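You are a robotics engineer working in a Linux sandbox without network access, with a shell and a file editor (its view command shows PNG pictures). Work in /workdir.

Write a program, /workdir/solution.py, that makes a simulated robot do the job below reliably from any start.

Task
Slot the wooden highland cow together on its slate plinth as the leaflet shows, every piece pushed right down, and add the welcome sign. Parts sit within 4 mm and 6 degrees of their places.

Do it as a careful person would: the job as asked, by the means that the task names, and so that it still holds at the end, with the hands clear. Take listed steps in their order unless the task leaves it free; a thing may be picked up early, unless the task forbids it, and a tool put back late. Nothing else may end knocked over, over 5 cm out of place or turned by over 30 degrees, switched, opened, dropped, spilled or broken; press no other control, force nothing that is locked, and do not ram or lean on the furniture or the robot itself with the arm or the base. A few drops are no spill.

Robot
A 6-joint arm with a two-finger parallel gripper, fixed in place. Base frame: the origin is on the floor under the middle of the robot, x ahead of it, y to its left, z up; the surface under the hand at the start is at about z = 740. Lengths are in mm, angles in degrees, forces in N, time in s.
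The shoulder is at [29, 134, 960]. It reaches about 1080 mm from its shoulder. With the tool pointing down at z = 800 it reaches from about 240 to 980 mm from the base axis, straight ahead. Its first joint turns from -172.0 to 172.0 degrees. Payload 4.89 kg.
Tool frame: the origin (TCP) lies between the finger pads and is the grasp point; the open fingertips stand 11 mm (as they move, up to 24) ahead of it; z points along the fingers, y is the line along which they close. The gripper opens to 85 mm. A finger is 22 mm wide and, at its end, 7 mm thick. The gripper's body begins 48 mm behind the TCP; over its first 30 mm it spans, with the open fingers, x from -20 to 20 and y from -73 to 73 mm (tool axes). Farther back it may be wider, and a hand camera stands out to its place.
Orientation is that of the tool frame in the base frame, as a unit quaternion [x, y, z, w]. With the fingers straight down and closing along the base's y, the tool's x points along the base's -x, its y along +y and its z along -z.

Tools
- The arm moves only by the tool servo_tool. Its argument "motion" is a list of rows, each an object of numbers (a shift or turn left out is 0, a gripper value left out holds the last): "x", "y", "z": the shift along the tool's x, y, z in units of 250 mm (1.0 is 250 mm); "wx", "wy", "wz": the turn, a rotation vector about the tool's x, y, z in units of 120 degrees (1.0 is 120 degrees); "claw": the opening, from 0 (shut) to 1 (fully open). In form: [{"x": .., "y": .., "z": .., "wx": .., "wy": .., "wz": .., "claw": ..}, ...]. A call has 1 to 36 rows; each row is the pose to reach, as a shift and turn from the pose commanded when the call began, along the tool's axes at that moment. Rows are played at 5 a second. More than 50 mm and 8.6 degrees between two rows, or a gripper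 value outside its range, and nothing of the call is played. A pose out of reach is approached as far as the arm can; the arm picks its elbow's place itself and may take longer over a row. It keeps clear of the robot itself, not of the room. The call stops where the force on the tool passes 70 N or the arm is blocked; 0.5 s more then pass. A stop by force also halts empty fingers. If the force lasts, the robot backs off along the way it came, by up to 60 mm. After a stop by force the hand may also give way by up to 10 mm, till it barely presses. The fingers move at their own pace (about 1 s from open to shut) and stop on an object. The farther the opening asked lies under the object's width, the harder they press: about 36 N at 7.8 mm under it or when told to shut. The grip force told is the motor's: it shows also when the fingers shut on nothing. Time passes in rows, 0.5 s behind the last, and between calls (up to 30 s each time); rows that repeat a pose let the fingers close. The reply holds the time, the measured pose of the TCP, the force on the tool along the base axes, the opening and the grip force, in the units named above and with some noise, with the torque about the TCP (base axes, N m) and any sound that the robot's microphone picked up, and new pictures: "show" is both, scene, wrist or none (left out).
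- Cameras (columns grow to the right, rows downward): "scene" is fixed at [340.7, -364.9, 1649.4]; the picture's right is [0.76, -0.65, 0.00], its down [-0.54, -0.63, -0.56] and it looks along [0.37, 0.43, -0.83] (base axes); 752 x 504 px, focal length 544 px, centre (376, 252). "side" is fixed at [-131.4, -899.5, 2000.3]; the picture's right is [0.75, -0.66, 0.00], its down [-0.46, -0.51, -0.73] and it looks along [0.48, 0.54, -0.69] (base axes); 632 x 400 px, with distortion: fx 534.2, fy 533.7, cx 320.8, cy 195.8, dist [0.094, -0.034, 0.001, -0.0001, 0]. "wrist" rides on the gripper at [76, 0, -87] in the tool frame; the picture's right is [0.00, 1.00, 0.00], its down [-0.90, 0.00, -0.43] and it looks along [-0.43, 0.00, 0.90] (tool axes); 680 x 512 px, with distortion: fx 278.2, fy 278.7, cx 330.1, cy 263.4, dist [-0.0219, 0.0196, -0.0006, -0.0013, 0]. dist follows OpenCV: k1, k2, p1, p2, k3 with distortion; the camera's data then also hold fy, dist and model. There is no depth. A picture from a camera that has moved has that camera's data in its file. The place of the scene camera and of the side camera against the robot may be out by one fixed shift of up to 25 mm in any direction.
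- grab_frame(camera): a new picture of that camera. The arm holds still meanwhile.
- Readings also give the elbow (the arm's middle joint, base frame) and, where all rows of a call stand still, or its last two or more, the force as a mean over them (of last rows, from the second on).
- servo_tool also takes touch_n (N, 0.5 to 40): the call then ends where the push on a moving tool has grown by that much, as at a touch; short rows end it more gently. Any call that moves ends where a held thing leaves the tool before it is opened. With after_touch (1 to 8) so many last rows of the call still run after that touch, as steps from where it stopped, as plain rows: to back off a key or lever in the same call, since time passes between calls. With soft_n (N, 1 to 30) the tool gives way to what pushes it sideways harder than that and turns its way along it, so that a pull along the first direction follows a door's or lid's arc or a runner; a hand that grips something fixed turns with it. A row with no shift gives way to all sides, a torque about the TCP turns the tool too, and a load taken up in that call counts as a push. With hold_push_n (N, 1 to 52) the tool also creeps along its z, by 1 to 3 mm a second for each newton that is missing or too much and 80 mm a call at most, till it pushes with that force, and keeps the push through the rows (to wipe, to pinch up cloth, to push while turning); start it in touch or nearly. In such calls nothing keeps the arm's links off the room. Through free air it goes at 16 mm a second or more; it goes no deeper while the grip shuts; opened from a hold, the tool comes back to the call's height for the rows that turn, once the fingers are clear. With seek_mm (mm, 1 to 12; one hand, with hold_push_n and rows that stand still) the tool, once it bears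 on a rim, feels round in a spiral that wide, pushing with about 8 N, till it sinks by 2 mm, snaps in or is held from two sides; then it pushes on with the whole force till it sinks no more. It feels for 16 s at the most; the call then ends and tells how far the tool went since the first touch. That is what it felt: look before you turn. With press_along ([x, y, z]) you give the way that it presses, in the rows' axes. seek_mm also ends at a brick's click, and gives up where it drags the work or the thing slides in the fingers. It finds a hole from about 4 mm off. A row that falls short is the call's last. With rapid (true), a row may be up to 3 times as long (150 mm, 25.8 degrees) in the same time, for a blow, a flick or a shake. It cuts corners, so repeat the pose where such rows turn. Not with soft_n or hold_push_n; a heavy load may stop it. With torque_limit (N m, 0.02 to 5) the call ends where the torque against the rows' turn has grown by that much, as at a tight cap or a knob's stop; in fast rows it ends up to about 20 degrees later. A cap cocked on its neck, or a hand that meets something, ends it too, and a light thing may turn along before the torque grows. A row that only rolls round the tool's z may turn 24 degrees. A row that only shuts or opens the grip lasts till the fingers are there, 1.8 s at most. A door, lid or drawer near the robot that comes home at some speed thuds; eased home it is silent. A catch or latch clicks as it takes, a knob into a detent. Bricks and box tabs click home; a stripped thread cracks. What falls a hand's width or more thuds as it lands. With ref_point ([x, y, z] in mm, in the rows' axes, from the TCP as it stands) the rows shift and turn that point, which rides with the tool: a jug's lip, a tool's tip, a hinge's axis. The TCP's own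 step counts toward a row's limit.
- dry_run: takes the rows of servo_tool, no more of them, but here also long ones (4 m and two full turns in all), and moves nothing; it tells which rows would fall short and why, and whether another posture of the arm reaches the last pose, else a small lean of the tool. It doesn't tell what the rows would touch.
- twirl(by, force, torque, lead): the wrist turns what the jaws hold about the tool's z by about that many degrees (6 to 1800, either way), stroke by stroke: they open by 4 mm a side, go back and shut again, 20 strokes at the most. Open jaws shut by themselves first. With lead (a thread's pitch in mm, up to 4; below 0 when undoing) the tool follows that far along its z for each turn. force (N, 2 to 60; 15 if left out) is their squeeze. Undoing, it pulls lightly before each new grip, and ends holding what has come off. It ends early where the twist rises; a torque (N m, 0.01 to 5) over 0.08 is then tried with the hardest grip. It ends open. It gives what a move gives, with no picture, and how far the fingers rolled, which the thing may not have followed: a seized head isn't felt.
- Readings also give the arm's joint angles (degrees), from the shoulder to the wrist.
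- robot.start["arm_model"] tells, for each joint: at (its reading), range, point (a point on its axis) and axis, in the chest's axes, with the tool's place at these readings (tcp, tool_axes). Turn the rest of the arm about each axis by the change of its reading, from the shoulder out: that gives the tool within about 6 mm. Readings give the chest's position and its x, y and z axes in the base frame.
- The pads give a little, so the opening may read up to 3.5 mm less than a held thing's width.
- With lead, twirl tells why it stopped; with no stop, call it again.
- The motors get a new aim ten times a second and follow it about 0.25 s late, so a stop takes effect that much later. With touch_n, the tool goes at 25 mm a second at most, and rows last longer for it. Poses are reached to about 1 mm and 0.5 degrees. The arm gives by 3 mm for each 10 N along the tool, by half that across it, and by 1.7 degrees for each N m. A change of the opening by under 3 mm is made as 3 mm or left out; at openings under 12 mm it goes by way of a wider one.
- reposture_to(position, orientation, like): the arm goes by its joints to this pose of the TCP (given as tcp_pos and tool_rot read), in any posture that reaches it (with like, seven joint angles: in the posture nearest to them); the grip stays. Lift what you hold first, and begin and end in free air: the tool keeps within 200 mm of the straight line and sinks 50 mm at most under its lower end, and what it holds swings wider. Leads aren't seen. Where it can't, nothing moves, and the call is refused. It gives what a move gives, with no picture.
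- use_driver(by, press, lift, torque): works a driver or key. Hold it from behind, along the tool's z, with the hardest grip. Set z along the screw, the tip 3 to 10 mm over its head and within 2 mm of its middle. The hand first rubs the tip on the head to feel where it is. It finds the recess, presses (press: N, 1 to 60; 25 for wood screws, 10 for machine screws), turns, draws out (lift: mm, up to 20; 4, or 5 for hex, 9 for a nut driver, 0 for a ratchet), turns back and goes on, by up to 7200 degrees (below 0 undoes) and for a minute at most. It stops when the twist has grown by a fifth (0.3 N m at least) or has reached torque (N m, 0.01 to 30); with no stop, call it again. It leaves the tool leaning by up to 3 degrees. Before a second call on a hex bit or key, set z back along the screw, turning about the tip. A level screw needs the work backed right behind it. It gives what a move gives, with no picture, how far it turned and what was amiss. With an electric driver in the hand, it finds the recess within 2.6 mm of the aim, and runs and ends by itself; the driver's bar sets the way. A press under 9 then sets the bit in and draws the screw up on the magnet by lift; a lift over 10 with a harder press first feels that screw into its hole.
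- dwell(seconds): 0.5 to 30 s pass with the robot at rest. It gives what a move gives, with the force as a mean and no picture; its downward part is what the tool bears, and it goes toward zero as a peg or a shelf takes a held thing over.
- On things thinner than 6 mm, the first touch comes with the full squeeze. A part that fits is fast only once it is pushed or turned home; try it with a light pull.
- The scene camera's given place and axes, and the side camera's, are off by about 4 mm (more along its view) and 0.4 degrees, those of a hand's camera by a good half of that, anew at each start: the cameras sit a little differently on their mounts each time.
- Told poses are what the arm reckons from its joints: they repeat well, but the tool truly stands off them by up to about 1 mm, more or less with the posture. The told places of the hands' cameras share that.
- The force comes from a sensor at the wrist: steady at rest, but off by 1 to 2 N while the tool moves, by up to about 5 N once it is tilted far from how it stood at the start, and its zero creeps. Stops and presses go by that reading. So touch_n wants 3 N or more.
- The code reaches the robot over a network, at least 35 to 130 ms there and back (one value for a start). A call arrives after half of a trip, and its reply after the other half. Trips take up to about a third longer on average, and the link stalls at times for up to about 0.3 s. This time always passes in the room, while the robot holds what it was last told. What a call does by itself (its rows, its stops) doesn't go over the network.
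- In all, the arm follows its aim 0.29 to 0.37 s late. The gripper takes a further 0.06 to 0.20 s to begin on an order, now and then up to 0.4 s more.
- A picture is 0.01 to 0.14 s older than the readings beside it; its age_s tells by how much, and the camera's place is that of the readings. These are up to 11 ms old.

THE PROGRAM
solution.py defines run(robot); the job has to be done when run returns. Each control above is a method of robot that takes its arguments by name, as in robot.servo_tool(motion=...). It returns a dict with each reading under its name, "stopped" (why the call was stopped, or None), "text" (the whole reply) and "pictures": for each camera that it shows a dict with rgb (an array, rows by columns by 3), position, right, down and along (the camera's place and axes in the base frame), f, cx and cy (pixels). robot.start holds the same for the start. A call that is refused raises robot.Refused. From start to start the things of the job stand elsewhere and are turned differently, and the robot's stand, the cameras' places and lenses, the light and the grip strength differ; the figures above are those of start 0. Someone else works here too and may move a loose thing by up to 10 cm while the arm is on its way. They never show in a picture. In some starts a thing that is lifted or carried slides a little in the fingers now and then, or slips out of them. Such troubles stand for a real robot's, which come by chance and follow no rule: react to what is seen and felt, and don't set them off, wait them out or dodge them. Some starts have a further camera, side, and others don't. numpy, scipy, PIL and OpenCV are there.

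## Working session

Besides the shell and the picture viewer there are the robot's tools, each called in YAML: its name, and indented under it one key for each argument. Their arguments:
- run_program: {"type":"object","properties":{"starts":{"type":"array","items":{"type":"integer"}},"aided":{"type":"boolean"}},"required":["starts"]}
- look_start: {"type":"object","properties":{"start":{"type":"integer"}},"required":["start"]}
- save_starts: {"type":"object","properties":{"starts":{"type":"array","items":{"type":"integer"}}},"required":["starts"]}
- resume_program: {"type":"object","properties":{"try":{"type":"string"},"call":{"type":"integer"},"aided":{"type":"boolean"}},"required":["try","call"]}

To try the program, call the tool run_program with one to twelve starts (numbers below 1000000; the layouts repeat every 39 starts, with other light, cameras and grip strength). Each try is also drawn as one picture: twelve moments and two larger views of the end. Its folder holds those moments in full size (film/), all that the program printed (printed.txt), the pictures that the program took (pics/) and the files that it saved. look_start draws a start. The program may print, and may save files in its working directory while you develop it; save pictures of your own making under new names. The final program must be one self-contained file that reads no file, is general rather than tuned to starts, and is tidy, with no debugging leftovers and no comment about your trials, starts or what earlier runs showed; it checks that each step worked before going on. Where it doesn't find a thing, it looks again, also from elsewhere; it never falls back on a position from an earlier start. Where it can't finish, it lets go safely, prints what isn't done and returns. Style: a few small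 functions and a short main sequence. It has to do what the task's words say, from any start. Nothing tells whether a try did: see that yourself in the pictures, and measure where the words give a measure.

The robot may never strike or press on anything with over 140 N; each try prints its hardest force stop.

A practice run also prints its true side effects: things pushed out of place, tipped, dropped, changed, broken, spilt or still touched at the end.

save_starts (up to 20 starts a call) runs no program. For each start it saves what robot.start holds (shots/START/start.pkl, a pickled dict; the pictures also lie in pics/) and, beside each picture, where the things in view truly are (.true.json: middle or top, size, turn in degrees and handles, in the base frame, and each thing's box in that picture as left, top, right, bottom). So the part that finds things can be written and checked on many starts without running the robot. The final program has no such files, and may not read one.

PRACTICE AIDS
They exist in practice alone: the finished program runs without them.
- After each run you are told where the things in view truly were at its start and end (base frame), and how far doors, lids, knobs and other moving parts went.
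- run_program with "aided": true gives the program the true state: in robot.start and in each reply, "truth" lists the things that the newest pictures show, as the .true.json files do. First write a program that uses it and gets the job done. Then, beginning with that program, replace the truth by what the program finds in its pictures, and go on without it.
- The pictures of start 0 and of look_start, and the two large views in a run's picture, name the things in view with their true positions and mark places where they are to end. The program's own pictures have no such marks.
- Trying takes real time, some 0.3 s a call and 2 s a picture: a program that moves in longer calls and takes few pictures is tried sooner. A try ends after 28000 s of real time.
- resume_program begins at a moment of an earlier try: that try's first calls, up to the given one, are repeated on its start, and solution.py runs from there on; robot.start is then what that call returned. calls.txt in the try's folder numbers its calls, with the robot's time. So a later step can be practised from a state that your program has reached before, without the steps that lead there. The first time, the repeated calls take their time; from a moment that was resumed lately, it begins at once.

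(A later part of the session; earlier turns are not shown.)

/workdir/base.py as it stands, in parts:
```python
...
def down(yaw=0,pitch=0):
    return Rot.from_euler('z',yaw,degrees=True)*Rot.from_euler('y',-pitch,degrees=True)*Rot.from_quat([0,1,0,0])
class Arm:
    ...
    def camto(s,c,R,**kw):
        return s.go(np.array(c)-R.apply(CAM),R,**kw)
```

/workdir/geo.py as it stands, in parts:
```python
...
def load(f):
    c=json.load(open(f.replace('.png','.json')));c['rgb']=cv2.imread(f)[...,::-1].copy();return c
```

run_program:
  starts: [0]
  aided: true

```text
start 0: the program ran to its end; ended at 14 s after 7 calls; force stops 0; side effects: none; picture: runs/004_start0/film.png
truly, at the start (base frame, mm): large rib middle [746.0, 380.0, 794.0], turned -33.0 degrees; pair of legs middle [727.0, 352.0, 790.0], turned -33.0 degrees; cow face middle [709.0, 323.0, 780.0], turned -33.0 degrees; small rib middle [691.0, 295.0, 783.0], turned -33.0 degrees; cow muzzle middle [672.0, 266.0, 767.0], turned -33.0 degrees; medium rib middle [654.0, 238.0, 789.0], turned -33.0 degrees; cow tail middle [756.0, -181.0, 778.0], turned -9.0 degrees; medium rib middle [750.0, -214.0, 789.0], turned -9.0 degrees; pair of horns middle [745.0, -248.0, 783.0], turned -9.0 degrees; pair of legs middle [739.0, -281.0, 790.0], turned -9.0 degrees; small rib middle [734.0, -315.0, 783.0], turned -9.0 degrees; cow fringe middle [728.0, -349.0, 769.0], turned -9.0 degrees; large rib middle [723.0, -382.0, 794.0], turned -9.0 degrees; cow backbone middle [874.0, 357.0, 783.0], turned -95.0 degrees; welcome sign middle [865.0, -286.0, 765.0], turned -104.0 degrees; slotted holder middle [700.0, 309.0, 749.0], turned -123.0 degrees
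truly, at the end (base frame, mm): large rib middle [746.0, 380.0, 794.0], turned -33.0 degrees; pair of legs middle [727.0, 352.0, 790.0], turned -33.0 degrees; cow face middle [709.0, 323.0, 780.0], turned -33.0 degrees; small rib middle [691.0, 295.0, 783.0], turned -33.0 degrees; medium rib middle [654.0, 238.0, 789.0], turned -33.0 degrees; cow tail middle [756.0, -181.0, 778.0], turned -9.0 degrees; medium rib middle [750.0, -214.0, 789.0], turned -9.0 degrees; pair of horns middle [745.0, -248.0, 783.0], turned -9.0 degrees; pair of legs middle [739.0, -281.0, 790.0], turned -9.0 degrees; small rib middle [734.0, -315.0, 783.0], turned -9.0 degrees; cow fringe middle [728.0, -349.0, 769.0], turned -9.0 degrees; large rib middle [723.0, -382.0, 794.0], turned -9.0 degrees; cow backbone middle [874.0, 357.0, 783.0], turned -95.0 degrees; welcome sign middle [865.0, -286.0, 765.0], turned -104.0 degrees; leaflet middle [1057.0, -9.0, 873.0], turned -93.0 degrees; slate plinth middle [790.0, 0.0, 750.0], turned -90.0 degrees
, 1.0, 0.0], [0.0, 0.0, 1.0]]
[1012.1, 130.7, 1021.8] [0.9, 1.1, 0.2]
[961.8, 130.5, 922.1] [1.3, 0.9, 0.6]
[1012.1, 20.4, 1022.5] [1.1, 1.0, 0.1]
[962.0, 20.2, 922.4] [1.5, 0.7, 0.6]
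[1012.4, -89.7, 1022.5] [1.1, 1.4, 0.1]
[962.5, -88.9, 922.7] [1.6, 1.0, 0.6]
[{'name': 'large rib', 'centre': [746.0, 380.0, 794.0], 'size': [94.0, 6.0, 97.0], 'yaw': -33.0, 'tilt': 0, 'foot_top_z': [746.0, 843.0]}, {'name': 'pair of legs', 'centre': [727.0, 352.0, 790.0], 'size': [70.0, 6.0, 89.0], 'yaw': -33.0, 'tilt': 0, 'foot_top_z': [746.0, 835.0]}, {'name': 'cow face', 'centre': [709.0, 323.0, 780.0], 'size': [94.0, 6.0, 68.0], 'yaw': -33.0, 'tilt': 0, 'foot_top_z': [746.0, 814.0]}, {'name': 'small rib', 'centre': [691.0, 295.0, 783.0], 'size': [72.0, 6.0, 74.0], 'yaw': -33.0, 'tilt': 0, 'foot_top_z': [746.0, 820.0]}, {'name': 'medium rib', 'centre': [654.0, 238.0, 789.0], 'size': [84.0, 6.0, 86.0], 'yaw': -33.0, 'tilt': 0, 'foot_top_z': [746.0, 832.0]}, {'name': 'cow tail', 'centre': [756.0, -181.0, 778.0], 'size': [48.0, 6.0, 64.0], 'yaw': -9.0, 'tilt': 0, 'foot_top_z': [746.0, 810.0]}, {'name': 'medium rib', 'centre': [750.0, -214.0, 789.0], 'size': [84.0, 6.0, 86.0], 'yaw': -9.0, 'tilt': 0, 'foot_top_z': [746.0, 832.0]}, {'name': 'pair of horns', 'centre': [745.0, -248.0, 783.0], 'size': [134.0, 6.0, 74.0], 'yaw': -9.0, 'tilt': 0, 'foot_top_z': [746.0, 820.0]}, {'name': 'pair of legs', 'centre': [739.0, -281.0, 790.0], 'size': [70.0, 6.0, 89.0], 'yaw': -9.0, 'tilt': 0, 'foot_top_z': [746.0, 835.0]}, {'name': 'small rib', 'centre': [734.0, -315.0, 783.0], 'size': [72.0, 6.0, 74.0], 'yaw': -9.0, 'tilt': 0, 'foot_top_z': [746.0, 820.0]}, {'name': 'cow fringe', 'centre': [728.0, -349.0, 769.0], 'size': [54.0, 6.0, 47.0], 'yaw': -9.0, 'tilt': 0, 'foot_top_z': [746.0, 793.0]}, {'name': 'large rib', 'centre': [723.0, -382.0, 794.0], 'size': [94.0, 6.0, 97.0], 'yaw': -9.0, 'tilt': 0, 'foot_top_z': [746.0, 843.0]}, {'name': 'cow backbone', 'centre': [874.0, 357.0, 783.0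], 'size': [251.0, 6.0, 75.0], 'yaw': -95.0, 'tilt': 0, 'foot_top_z': [746.0, 821.0]}, {'name': 'welcome sign', 'centre': [865.0, -286.0, 765.0], 'size': [100.0, 6.0, 38.0], 'yaw': -104.0, 'tilt': 0, 'foot_top_z': [746.0, 784.0]}, {'name': 'leaflet', 'centre': [1057.0, -9.0, 873.0], 'size': [420.0, 193.0, 265.0], 'yaw': -93.0, 'tilt': 0, 'foot_top_z': [740.0, 1005.0]}, {'name': 'slate plinth', 'centre': [790.0, 0.0, 750.0], 'size': [260.0, 140.0, 20.0], 'yaw': -90.0, 'tilt': 0, 'foot_top_z': [740.0, 760.0]}]
```

```bash
cd /workdir; ls runs/004_start0 runs/004_start0/*/; head -c 600 runs/004_start0/printed.txt; cat runs/004_start0/calls.txt | cut -c1-200
```

```text
runs/004_start0:
calls.txt
film
film.png
pics
printed.txt
solution.py

runs/004_start0/film/:
00_0s.png
01_0s.png
02_7s.png
03_7s.png
04_7s.png
05_7s.png
06_12s.png
07_12s.png
08_12s.png
09_12s.png
10_14s.png
11_14s.png

runs/004_start0/pics/:
000_scene.json
000_scene.png
000_side.json
000_side.png
000_wrist.json
000_wrist.png
001_wrist.json
001_wrist.png
002_wrist.json
002_wrist.png
003_wrist.json
003_wrist.png
005_wrist.json
005_wrist.png
006_wrist.json
006_wrist.png
007_wrist.json
007_wrist.png
009_wrist.json
009_wrist.png
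/workdir/runs/004_start0 ['.link', 'solution.py', 'printed.txt', 'pics'] True
clock: 3.0
tcp_pos: [872.8, 20.0, 1022.1]
tool_rot: [-0.002, 0.954, 0.001, 0.301]
contact_force: [1.3, 1.0, 0.3]
mean force: [1.87, 0.68, 0.7]
moment: [-0.12, 0.09, -0.06]
opening: 85.3
grasp_force: 0.1
joint angles: [-9.8, 31.2, 0.0, 82.8, 148.6, 84.3, -8.2]
elbow: [277.9, -31.1, 1323.1]
joints allow a turn about the tool's z of: [180.0, -160.0]
chest position: [0.0, 0.1, 960.0]
chest axes: [[1.0, 0.0, 0.0], [0.0, 1.0, 0.0], [0.0, 0.0, 1.0]]
[1012.1, 130.7, 1021.8] [0.9, 1.1, 0.2]
[961.8, 130.5, 922.1] [1.3, 0.9, 0.1 3.0 s servo_tool
2 5.0 s servo_tool
3 6.7 s servo_tool
4 8.7 s servo_tool
5 10.5 s servo_tool
6 12.5 s servo_tool
7 14.3 s servo_tool
```

View /workdir/runs/004_start0/film.png

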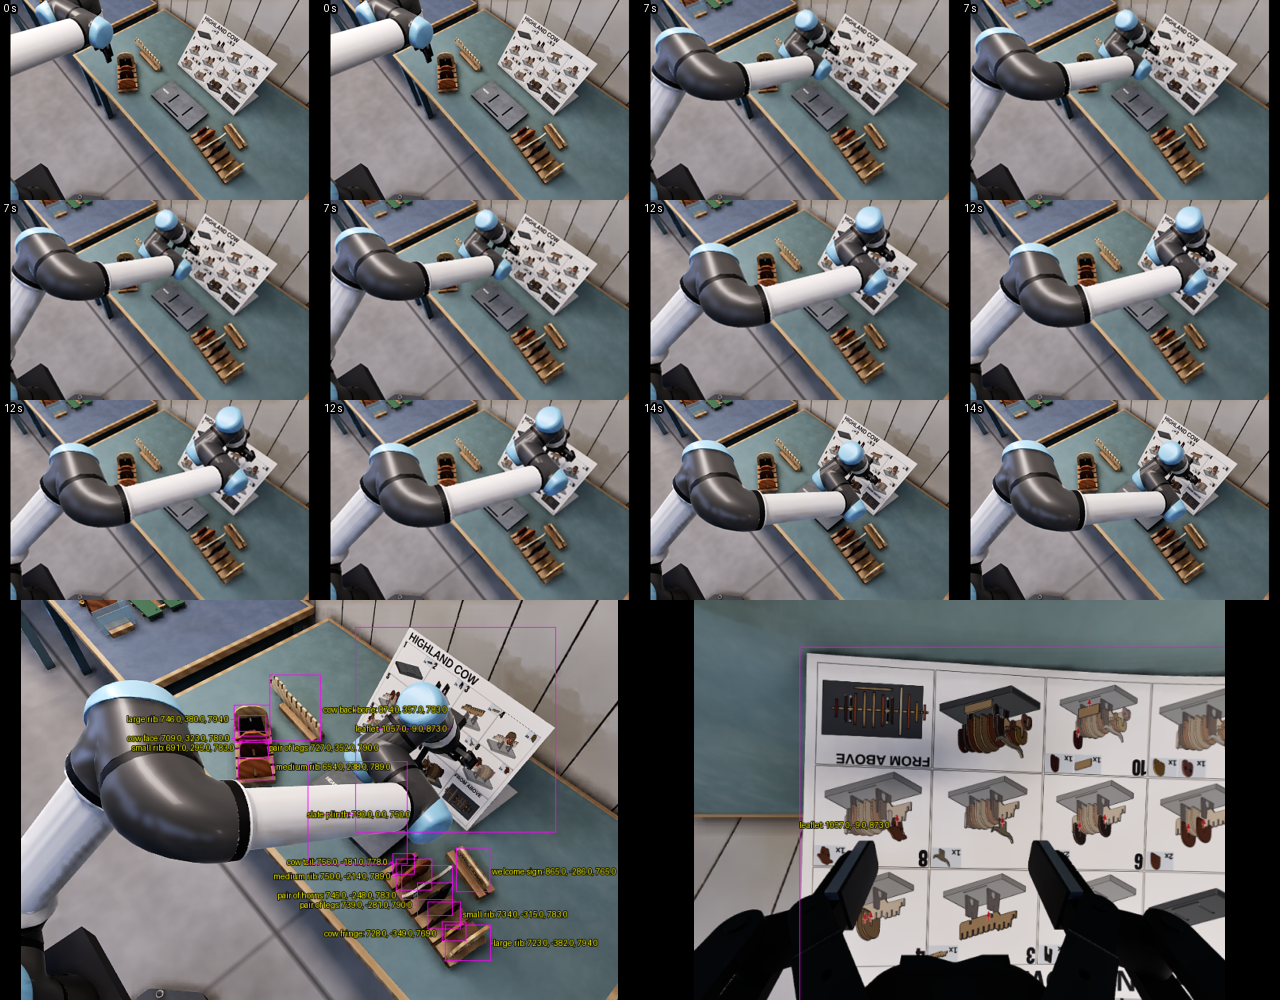

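```bash
cd /workdir; python3 -c "
import cv2,numpy as np
def g(n): 
    i=cv2.imread(f'runs/004_start0/pics/{n:03d}_wrist.png')[::-1,::-1]
    return i
cv2.imwrite('v/a.png',cv2.resize(g(3)[100:480,60:660],None,fx=3,fy=3,interpolation=cv2.INTER_CUBIC))
cv2.imwrite('v/b.png',cv2.resize(g(9)[100:480,60:660],None,fx=3,fy=3,interpolation=cv2.INTER_CUBIC))
cv2.imwrite('v/c.png',cv2.resize(g(5)[100:480,60:660],None,fx=3,fy=3,interpolation=cv2.INTER_CUBIC))
"
```

```text
(no output)
```

View /workdir/v/a.png

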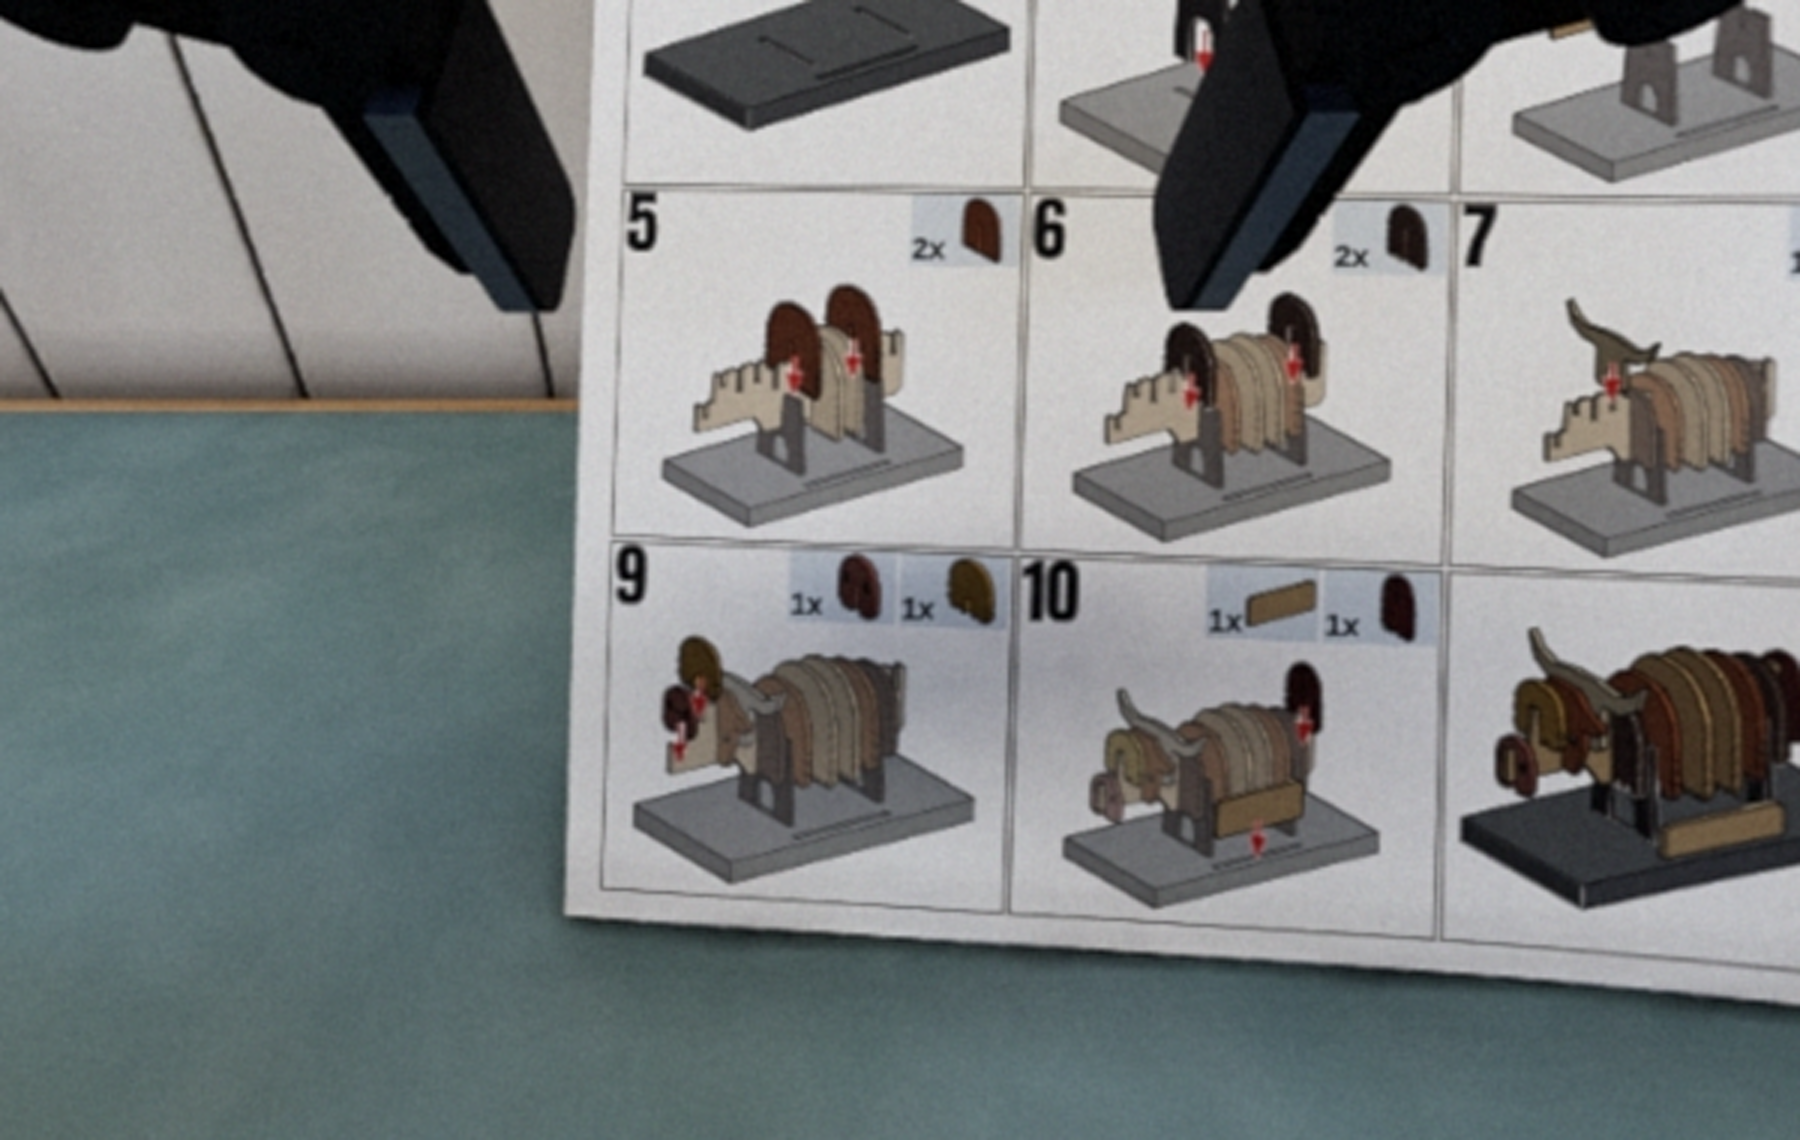

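View /workdir/v/b.png

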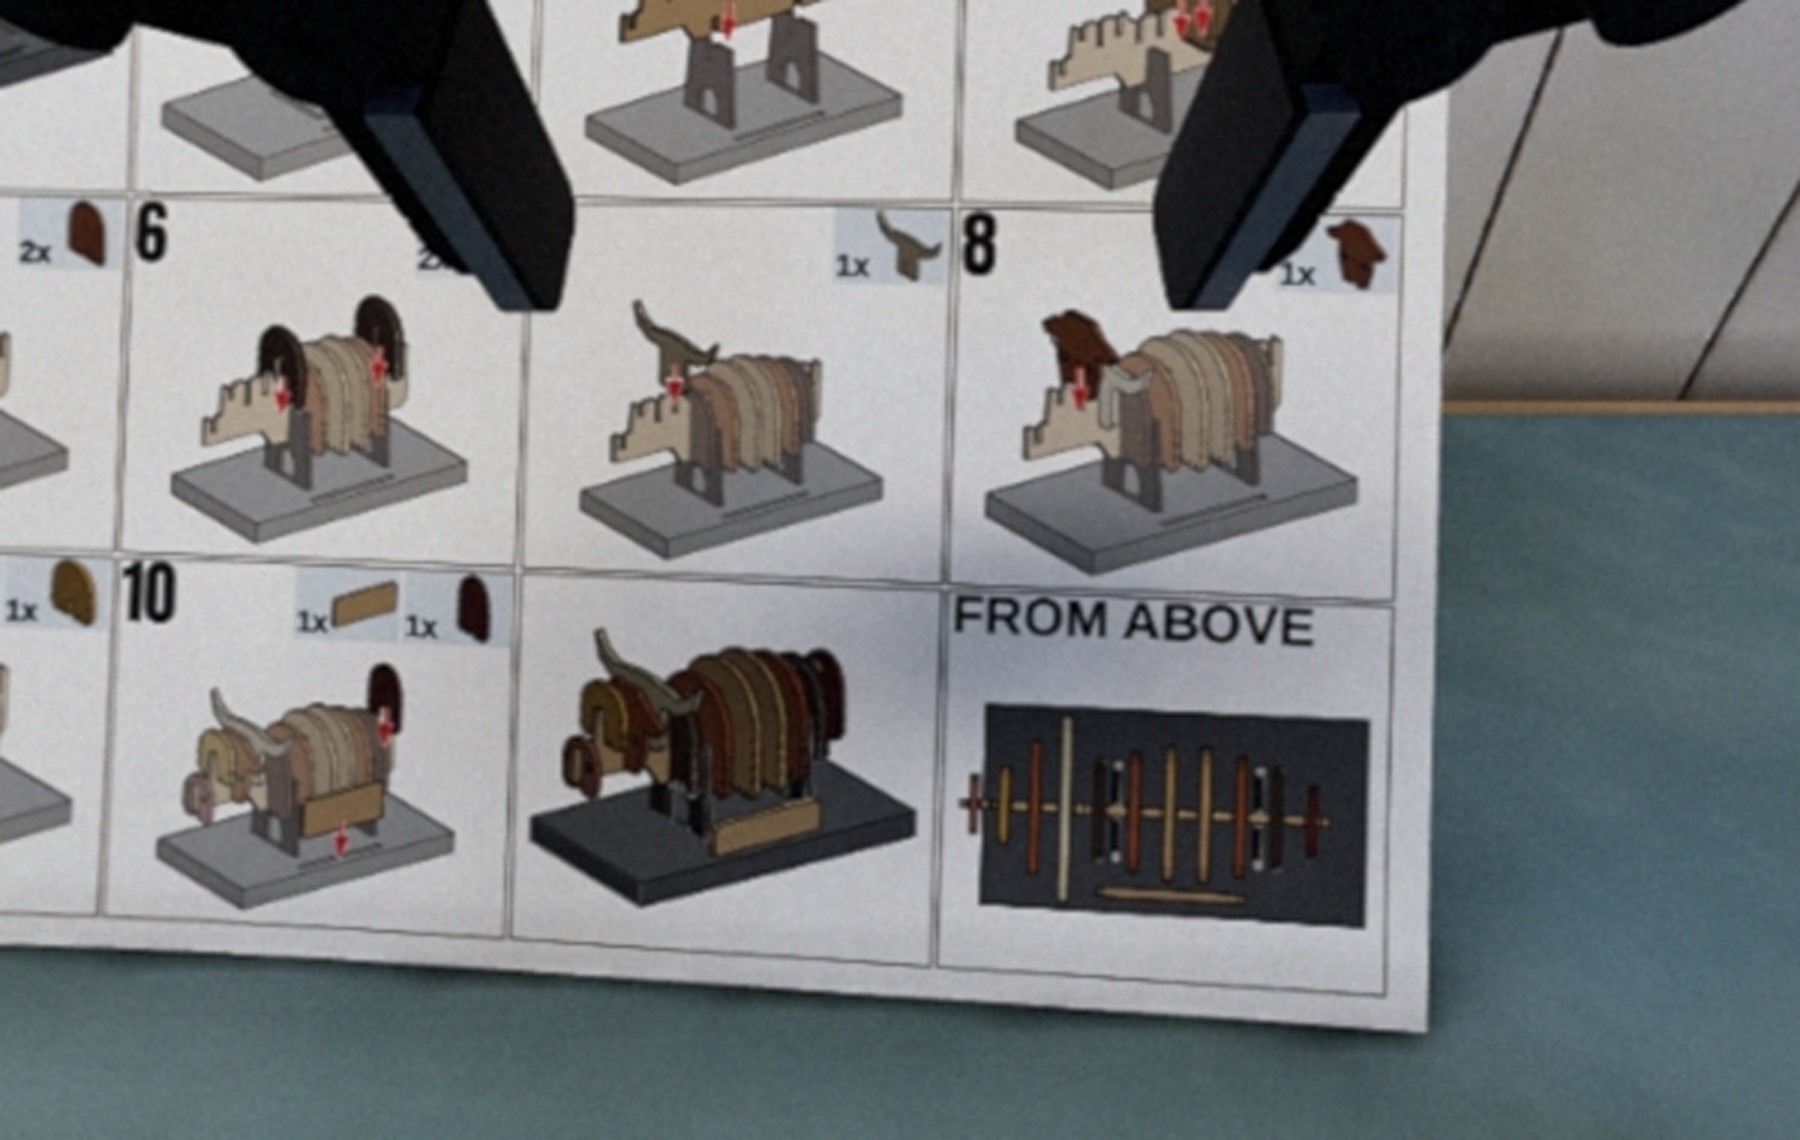

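```bash
cd /workdir; cat base.py > solution.py; cat >> solution.py <<'E'
def run(robot):
    a=Arm(robot)
    def shot(c,R,tag):
        r=a.camto(c,R,show='wrist',hold=2);print(tag,r['tcp_pos'],r['contact_force'])
    # leaflet top row
    shot([900,100,1120],down(0,35),'leaf')
    shot([900,-80,1120],down(0,35),'leaf')
    # plinth from above
    shot([790,0,1000],down(0,-25),'plinth')
    shot([790,0,920],down(0,-25),'plinth')
    shot([700,0,940],down(0,0),'plinth')
    shot([700,-280,1000],down(0,0),'rackB')
    shot([780,-280,900],down(0,0),'sign')
    shot([740,-280,1020],down(0,-25),'rackB')
    shot([700,300,1020],down(0,-25),'rackA')
    shot([700,360,1000],down(0,0),'rackA')
    shot([790,360,960],down(0,10),'backbone')
    shot([874,360,1000],down(0,-25),'backbone')
    shot([874,360,1100],down(0,-25),'backbone')
    shot([1000,360,1100],down(0,-45),'backbone')
    shot([1020,360,960],down(0,-55),'backbone')
E
```

```text
(no output)
```

run_program:
  starts: [0]

```text
start 0: the program ran to its end; ended at 30 s after 15 calls; force stops 0; side effects: none; picture: runs/005_start0/film.png
truly, at the start (base frame, mm): large rib middle [746.0, 380.0, 794.0], turned -33.0 degrees; pair of legs middle [727.0, 352.0, 790.0], turned -33.0 degrees; cow face middle [709.0, 323.0, 780.0], turned -33.0 degrees; small rib middle [691.0, 295.0, 783.0], turned -33.0 degrees; cow muzzle middle [672.0, 266.0, 767.0], turned -33.0 degrees; medium rib middle [654.0, 238.0, 789.0], turned -33.0 degrees; cow tail middle [756.0, -181.0, 778.0], turned -9.0 degrees; medium rib middle [750.0, -214.0, 789.0], turned -9.0 degrees; pair of horns middle [745.0, -248.0, 783.0], turned -9.0 degrees; pair of legs middle [739.0, -281.0, 790.0], turned -9.0 degrees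; small rib middle [734.0, -315.0, 783.0], turned -9.0 degrees; cow fringe middle [728.0, -349.0, 769.0], turned -9.0 degrees; large rib middle [723.0, -382.0, 794.0], turned -9.0 degrees; cow backbone middle [874.0, 357.0, 783.0], turned -95.0 degrees; welcome sign middle [865.0, -286.0, 765.0], turned -104.0 degrees; slotted holder middle [700.0, 309.0, 749.0], turned -123.0 degrees
truly, at the end (base frame, mm): large rib middle [746.0, 380.0, 794.0], turned -33.0 degrees; pair of legs middle [727.0, 352.0, 790.0], turned -33.0 degrees; cow face middle [709.0, 323.0, 780.0], turned -33.0 degrees; small rib middle [691.0, 295.0, 783.0], turned -33.0 degrees; medium rib middle [654.0, 238.0, 789.0], turned -33.0 degrees; cow tail middle [756.0, -181.0, 778.0], turned -9.0 degrees; medium rib middle [750.0, -214.0, 789.0], turned -9.0 degrees; pair of horns middle [745.0, -248.0, 783.0], turned -9.0 degrees; pair of legs middle [739.0, -281.0, 790.0], turned -9.0 degrees; small rib middle [734.0, -315.0, 783.0], turned -9.0 degrees; cow fringe middle [728.0, -349.0, 769.0], turned -9.0 degrees; large rib middle [723.0, -382.0, 794.0], turned -9.0 degrees; cow backbone middle [874.0, 357.0, 783.0], turned -95.0 degrees; welcome sign middle [865.0, -286.0, 765.0], turned -104.0 degrees; grooved holder middle [871.0, 321.0, 749.0], turned -95.0 degrees; slotted holder middle [700.0, 309.0, 749.0], turned -123.0 degrees
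.3, 360.8, 912.9] [0.1, -0.2, -0.1]
backbone [880.0, 360.2, 887.2] [0.4, 0.1, 0.1]
STOP clock: 27.1
tcp_pos: [886.9, 359.8, 887.7]
tool_rot: [-0.001, 1.0, 0.0, -0.015]
contact_force: [0.2, -0.1, -0.1]
moment: [0.01, 0.03, 0.0]
opening: 85.3
grasp_force: 0.1
joint angles: [14.8, 76.8, 0.0, 2.1, 77.2, 89.5, 14.7]
elbow: [458.0, 112.9, 1057.0]
out of reach, approached as far as the arm can: row 3 (row 3: joint 3 at its end (1 is at the shoulder); short by 9.0 mm and 9.0 degrees)
joints allow a turn about the tool's z of: [160.0, -190.0]
chest position: [0.0, 0.1, 960.0]
chest axes: [[1.0, 0.0, 0.0], [0.0, 1.0, 0.0], [0.0, 0.0, 1.0]]
backbone [886.9, 359.8, 887.7] [0.2, -0.1, -0.1]
STOP clock: 28.1
tcp_pos: [886.1, 358.9, 888.8]
tool_rot: [-0.001, 1.0, 0.0, -0.017]
contact_force: [0.0, -0.3, -0.1]
moment: [0.06, 0.01, -0.01]
opening: 85.3
grasp_force: 0.1
joint angles: [14.8, 76.4, 0.0, 2.8, 77.4, 89.5, 14.7]
elbow: [457.9, 111.9, 1060.0]
out of reach, approached as far as the arm can: row 1 (row 1: joint 3 at its end (1 is at the shoulder); short by 33.0 mm and 8.0 degrees)
joints allow a turn about the tool's z of: [160.0, -190.0]
chest position: [0.0, 0.1, 960.0]
chest axes: [[1.0, 0.0, 0.0], [0.0, 1.0, 0.0], [0.0, 0.0, 1.0]]
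backbone [886.1, 358.9, 888.8] [0.0, -0.3, -0.1]
STOP clock: 29.1
tcp_pos: [886.1, 359.0, 888.9]
tool_rot: [-0.001, 1.0, 0.0, -0.016]
contact_force: [0.2, 0.0, 0.1]
moment: [0.01, 0.02, -0.01]
opening: 85.3
grasp_force: 0.0
joint angles: [14.8, 76.4, 0.0, 2.8, 77.4, 89.5, 14.7]
elbow: [457.9, 111.9, 1060.0]
out of reach, approached as far as the arm can: row 1 (row 1: joint 3 at its end (1 is at the shoulder); short by 24.0 mm and 7.0 degrees)
joints allow a turn about the tool's z of: [160.0, -190.0]
chest position: [0.0, 0.1, 960.0]
chest axes: [[1.0, 0.0, 0.0], [0.0, 1.0, 0.0], [0.0, 0.0, 1.0]]
backbone [886.1, 359.0, 888.9] [0.2, 0.0, 0.1]
STOP clock: 30.1
tcp_pos: [886.1, 359.0, 888.9]
tool_rot: [-0.001, 1.0, 0.0, -0.016]
contact_force: [0.6, 0.1, 0.0]
moment: [0.01, 0.09, -0.01]
opening: 85.3
grasp_force: 0.0
joint angles: [14.8, 76.4, 0.0, 2.8, 77.4, 89.5, 14.7]
elbow: [457.9, 111.9, 1060.0]
out of reach, approached as far as the arm can: row 1 (row 1: joint 3 at its end (1 is at the shoulder); short by 16.0 mm and 8.0 degrees)
joints allow a turn about the tool's z of: [160.0, -190.0]
chest position: [0.0, 0.1, 960.0]
chest axes: [[1.0, 0.0, 0.0], [0.0, 1.0, 0.0], [0.0, 0.0, 1.0]]
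backbone [886.1, 359.0, 888.9] [0.6, 0.1, 0.0]
```

```bash
cd /workdir; ls runs/005_start0/pics/*.png; python3 - <<'E'
import cv2,glob,numpy as np
fs=sorted(glob.glob('runs/005_start0/pics/*wrist.png'))[1:]
ims=[cv2.imread(f)[::-1,::-1] for f in fs]
M=np.vstack([np.hstack(ims[i:i+3]) for i in (0,3,6,9)])
cv2.imwrite('v/a.png',M[:1024]);cv2.imwrite('v/b.png',M[1024:])
E
```

```text
runs/005_start0/pics/000_scene.png
runs/005_start0/pics/000_side.png
runs/005_start0/pics/000_wrist.png
runs/005_start0/pics/001_wrist.png
runs/005_start0/pics/002_wrist.png
runs/005_start0/pics/004_wrist.png
runs/005_start0/pics/005_wrist.png
runs/005_start0/pics/006_wrist.png
runs/005_start0/pics/008_wrist.png
runs/005_start0/pics/009_wrist.png
runs/005_start0/pics/010_wrist.png
runs/005_start0/pics/012_wrist.png
runs/005_start0/pics/013_wrist.png
runs/005_start0/pics/015_wrist.png
runs/005_start0/pics/016_wrist.png
runs/005_start0/pics/017_wrist.png
runs/005_start0/pics/018_wrist.png
runs/005_start0/pics/020_wrist.png
```

View /workdir/v/a.png

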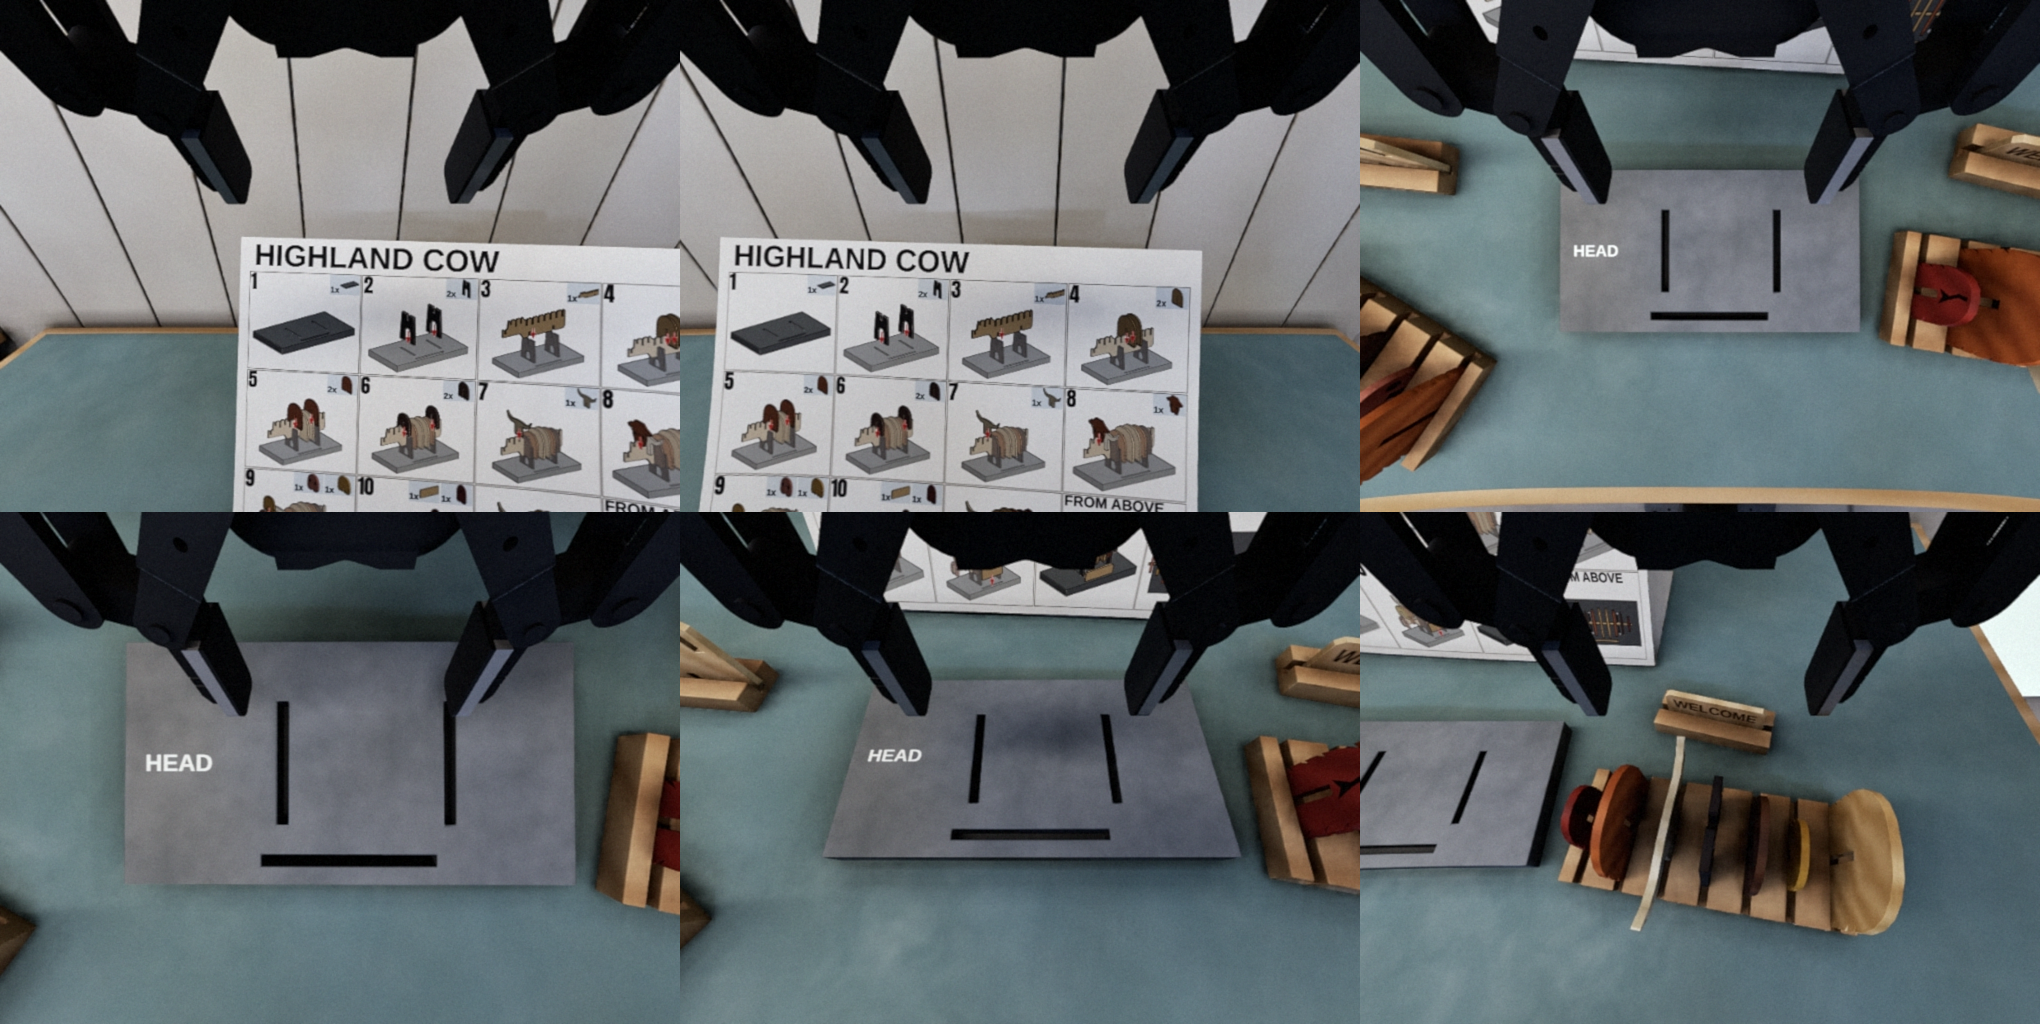

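View /workdir/v/b.png

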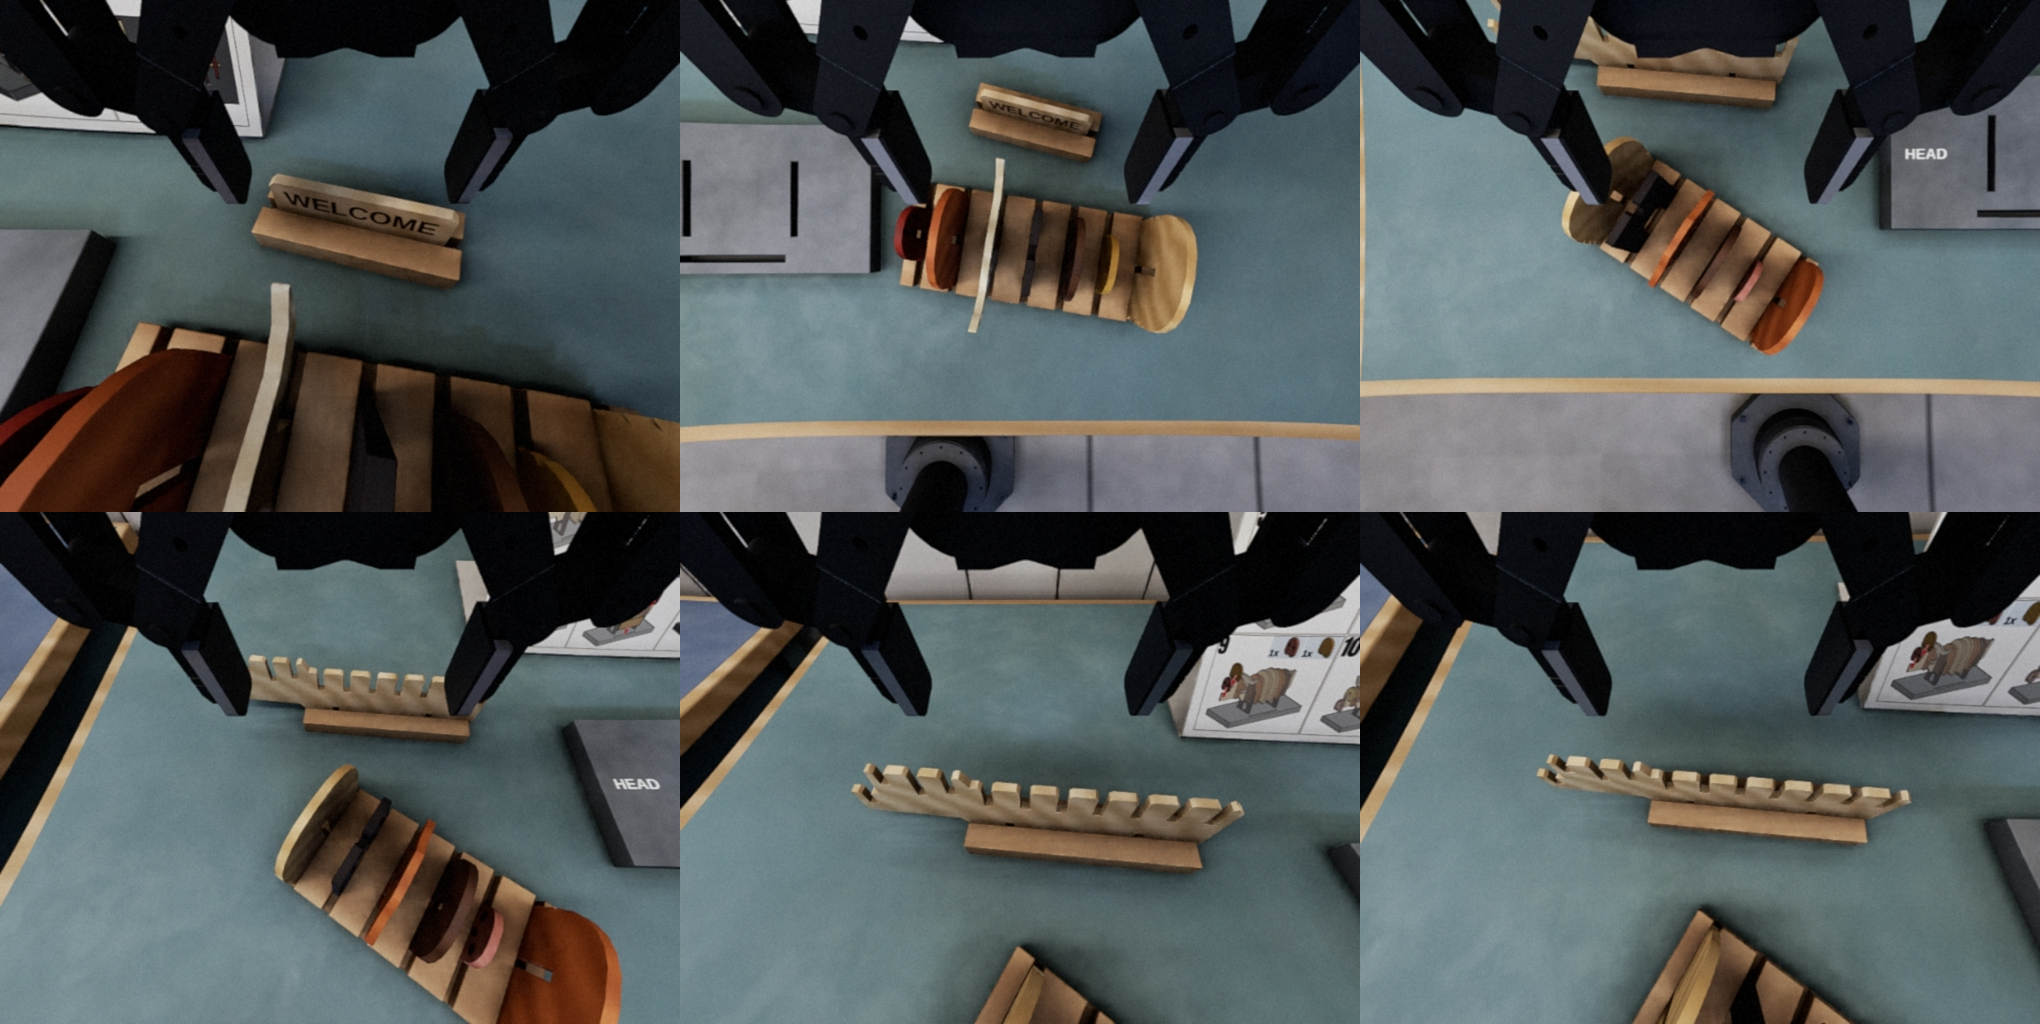

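```bash
cd /workdir; cat > truth.py <<'E'
import json,glob,pickle,numpy as np
def things(s):
    th={}
    for f in glob.glob(f'/workdir/shots/{s}/pics/*.true.json'):
        for t in json.load(open(f))['things']:
            th[(t['name'],tuple(t['centre']))]=t
    return sorted(th.values(),key=lambda t:-t['centre'][1])
E
python3 - <<'E'
from truth import *
for s in range(39):
    T=things(s);out=[]
    for n in('cow backbone','welcome sign'):
        t=[t for t in T if t['name']==n][0]
        a=np.radians(t['yaw']+90);c=np.array(t['centre'][:2])-[60,0]
        out.append(f"{n} r={np.hypot(*c):.0f} plane={c@[np.cos(a),np.sin(a)]:.0f} along={c@[-np.sin(a),np.cos(a)]:.0f}")
    r=max(np.hypot(t['centre'][0]-60,t['centre'][1]) for t in T if t['name'] not in('cow backbone','welcome sign','leaflet'))
    d=pickle.load(open(f'shots/{s}/start.pkl','rb'))
    print(s,out,'rackmax',round(r),d['arm_model']['point'][0],round(d['pictures']['scene']['f']),d['pictures']['wrist']['cx'],d['pictures']['wrist']['dist'][0])
E
```

```text
0 ['cow backbone r=889 plane=780 along=427', 'welcome sign r=854 plane=850 along=-83'] rackmax 784 [60.0, 0.0, 0.0] 544 330.1 -0.0219
1 ['cow backbone r=904 plane=779 along=459', 'welcome sign r=973 plane=796 along=-558'] rackmax 837 [60.0, 0.0, 0.0] 692 330.1 -0.0219
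2 ['cow backbone r=956 plane=924 along=244', 'welcome sign r=971 plane=859 along=-453'] rackmax 917 [60.0, 0.0, 0.0] 465 330.1 -0.0219
3 ['cow backbone r=847 plane=809 along=251', 'welcome sign r=846 plane=844 along=65'] rackmax 792 [60.0, 0.0, 0.0] 692 330.1 -0.0219
4 ['cow backbone r=939 plane=916 along=209', 'welcome sign r=882 plane=872 along=-132'] rackmax 881 [60.0, 0.0, 0.0] 692 330.1 -0.0219
5 ['cow backbone r=835 plane=716 along=430', 'welcome sign r=953 plane=951 along=73'] rackmax 814 [60.0, 0.0, 0.0] 568 330.1 -0.0219
6 ['cow backbone r=985 plane=912 along=372', 'welcome sign r=928 plane=799 along=-471'] rackmax 864 [60.0, 0.0, 0.0] 692 330.1 -0.0219
7 ['cow backbone r=880 plane=868 along=140', 'welcome sign r=863 plane=785 along=-360'] rackmax 832 [60.0, 0.0, 0.0] 634 330.1 -0.0219
8 ['cow backbone r=974 plane=915 along=333', 'welcome sign r=861 plane=722 along=-470'] rackmax 808 [60.0, 0.0, 0.0] 562 330.1 -0.0219
9 ['cow backbone r=968 plane=963 along=-96', 'welcome sign r=925 plane=835 along=398'] rackmax 840 [60.0, 0.0, 0.0] 487 330.1 -0.0219
10 ['cow backbone r=1002 plane=977 along=224', 'welcome sign r=988 plane=984 along=-93'] rackmax 913 [60.0, 0.0, 0.0] 692 330.1 -0.0219
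11 ['cow backbone r=882 plane=809 along=351', 'welcome sign r=903 plane=616 along=-660'] rackmax 837 [60.0, 0.0, 0.0] 425 330.1 -0.0219
12 ['cow backbone r=841 plane=839 along=57', 'welcome sign r=905 plane=750 along=-506'] rackmax 852 [60.0, 0.0, 0.0] 692 330.1 -0.0219
13 ['cow backbone r=886 plane=744 along=482', 'welcome sign r=859 plane=608 along=-606'] rackmax 788 [60.0, 0.0, 0.0] 692 330.1 -0.0219
14 ['cow backbone r=925 plane=793 along=476', 'welcome sign r=894 plane=894 along=12'] rackmax 820 [60.0, 0.0, 0.0] 689 330.1 -0.0219
15 ['cow backbone r=864 plane=840 along=199', 'welcome sign r=865 plane=851 along=157'] rackmax 767 [60.0, 0.0, 0.0] 525 330.1 -0.0219
16 ['cow backbone r=927 plane=878 along=297', 'welcome sign r=892 plane=793 along=-409'] rackmax 813 [60.0, 0.0, 0.0] 692 330.1 -0.0219
17 ['cow backbone r=1028 plane=920 along=458', 'welcome sign r=928 plane=908 along=-193'] rackmax 916 [60.0, 0.0, 0.0] 692 330.1 -0.0219
18 ['cow backbone r=869 plane=842 along=218', 'welcome sign r=873 plane=728 along=-483'] rackmax 807 [60.0, 0.0, 0.0] 532 330.1 -0.0219
19 ['cow backbone r=858 plane=783 along=350', 'welcome sign r=920 plane=919 along=28'] rackmax 773 [60.0, 0.0, 0.0] 636 330.1 -0.0219
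20 ['cow backbone r=926 plane=902 along=211', 'welcome sign r=862 plane=852 along=-130'] rackmax 886 [60.0, 0.0, 0.0] 596 330.1 -0.0219
21 ['cow backbone r=1039 plane=1011 along=-240', 'welcome sign r=992 plane=955 along=-270'] rackmax 881 [60.0, 0.0, 0.0] 622 330.1 -0.0219
22 ['cow backbone r=920 plane=893 along=224', 'welcome sign r=990 plane=785 along=-603'] rackmax 898 [60.0, 0.0, 0.0] 692 330.1 -0.0219
23 ['cow backbone r=902 plane=898 along=79', 'welcome sign r=842 plane=787 along=-299'] rackmax 771 [60.0, 0.0, 0.0] 692 330.1 -0.0219
24 ['cow backbone r=917 plane=791 along=463', 'welcome sign r=953 plane=953 along=-6'] rackmax 864 [60.0, 0.0, 0.0] 577 330.1 -0.0219
25 ['cow backbone r=996 plane=740 along=667', 'welcome sign r=979 plane=972 along=118'] rackmax 882 [60.0, 0.0, 0.0] 651 330.1 -0.0219
26 ['cow backbone r=876 plane=817 along=317', 'welcome sign r=839 plane=839 along=-2'] rackmax 784 [60.0, 0.0, 0.0] 538 330.1 -0.0219
27 ['cow backbone r=873 plane=730 along=478', 'welcome sign r=843 plane=708 along=-458'] rackmax 762 [60.0, 0.0, 0.0] 692 330.1 -0.0219
28 ['cow backbone r=931 plane=674 along=642', 'welcome sign r=841 plane=812 along=-222'] rackmax 810 [60.0, 0.0, 0.0] 692 330.1 -0.0219
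29 ['cow backbone r=909 plane=908 along=55', 'welcome sign r=973 plane=891 along=-391'] rackmax 874 [60.0, 0.0, 0.0] 542 330.1 -0.0219
30 ['cow backbone r=882 plane=875 along=109', 'welcome sign r=917 plane=877 along=-269'] rackmax 867 [60.0, 0.0, 0.0] 561 330.1 -0.0219
31 ['cow backbone r=975 plane=908 along=356', 'welcome sign r=962 plane=931 along=-241'] rackmax 911 [60.0, 0.0, 0.0] 516 330.1 -0.0219
32 ['cow backbone r=979 plane=876 along=438', 'welcome sign r=1002 plane=953 along=-308'] rackmax 851 [60.0, 0.0, 0.0] 687 330.1 -0.0219
33 ['cow backbone r=930 plane=864 along=345', 'welcome sign r=896 plane=883 along=-150'] rackmax 887 [60.0, 0.0, 0.0] 692 330.1 -0.0219
34 ['cow backbone r=921 plane=907 along=158', 'welcome sign r=993 plane=883 along=-455'] rackmax 928 [60.0, 0.0, 0.0] 692 330.1 -0.0219
35 ['cow backbone r=949 plane=929 along=193', 'welcome sign r=967 plane=932 along=-260'] rackmax 892 [60.0, 0.0, 0.0] 556 330.1 -0.0219
36 ['cow backbone r=867 plane=787 along=364', 'welcome sign r=824 plane=793 along=-223'] rackmax 803 [60.0, 0.0, 0.0] 548 330.1 -0.0219
37 ['cow backbone r=968 plane=968 along=-21', 'welcome sign r=897 plane=772 along=-456'] rackmax 808 [60.0, 0.0, 0.0] 492 330.1 -0.0219
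38 ['cow backbone r=987 plane=978 along=137', 'welcome sign r=1038 plane=1038 along=-17'] rackmax 916 [60.0, 0.0, 0.0] 692 330.1 -0.0219
```

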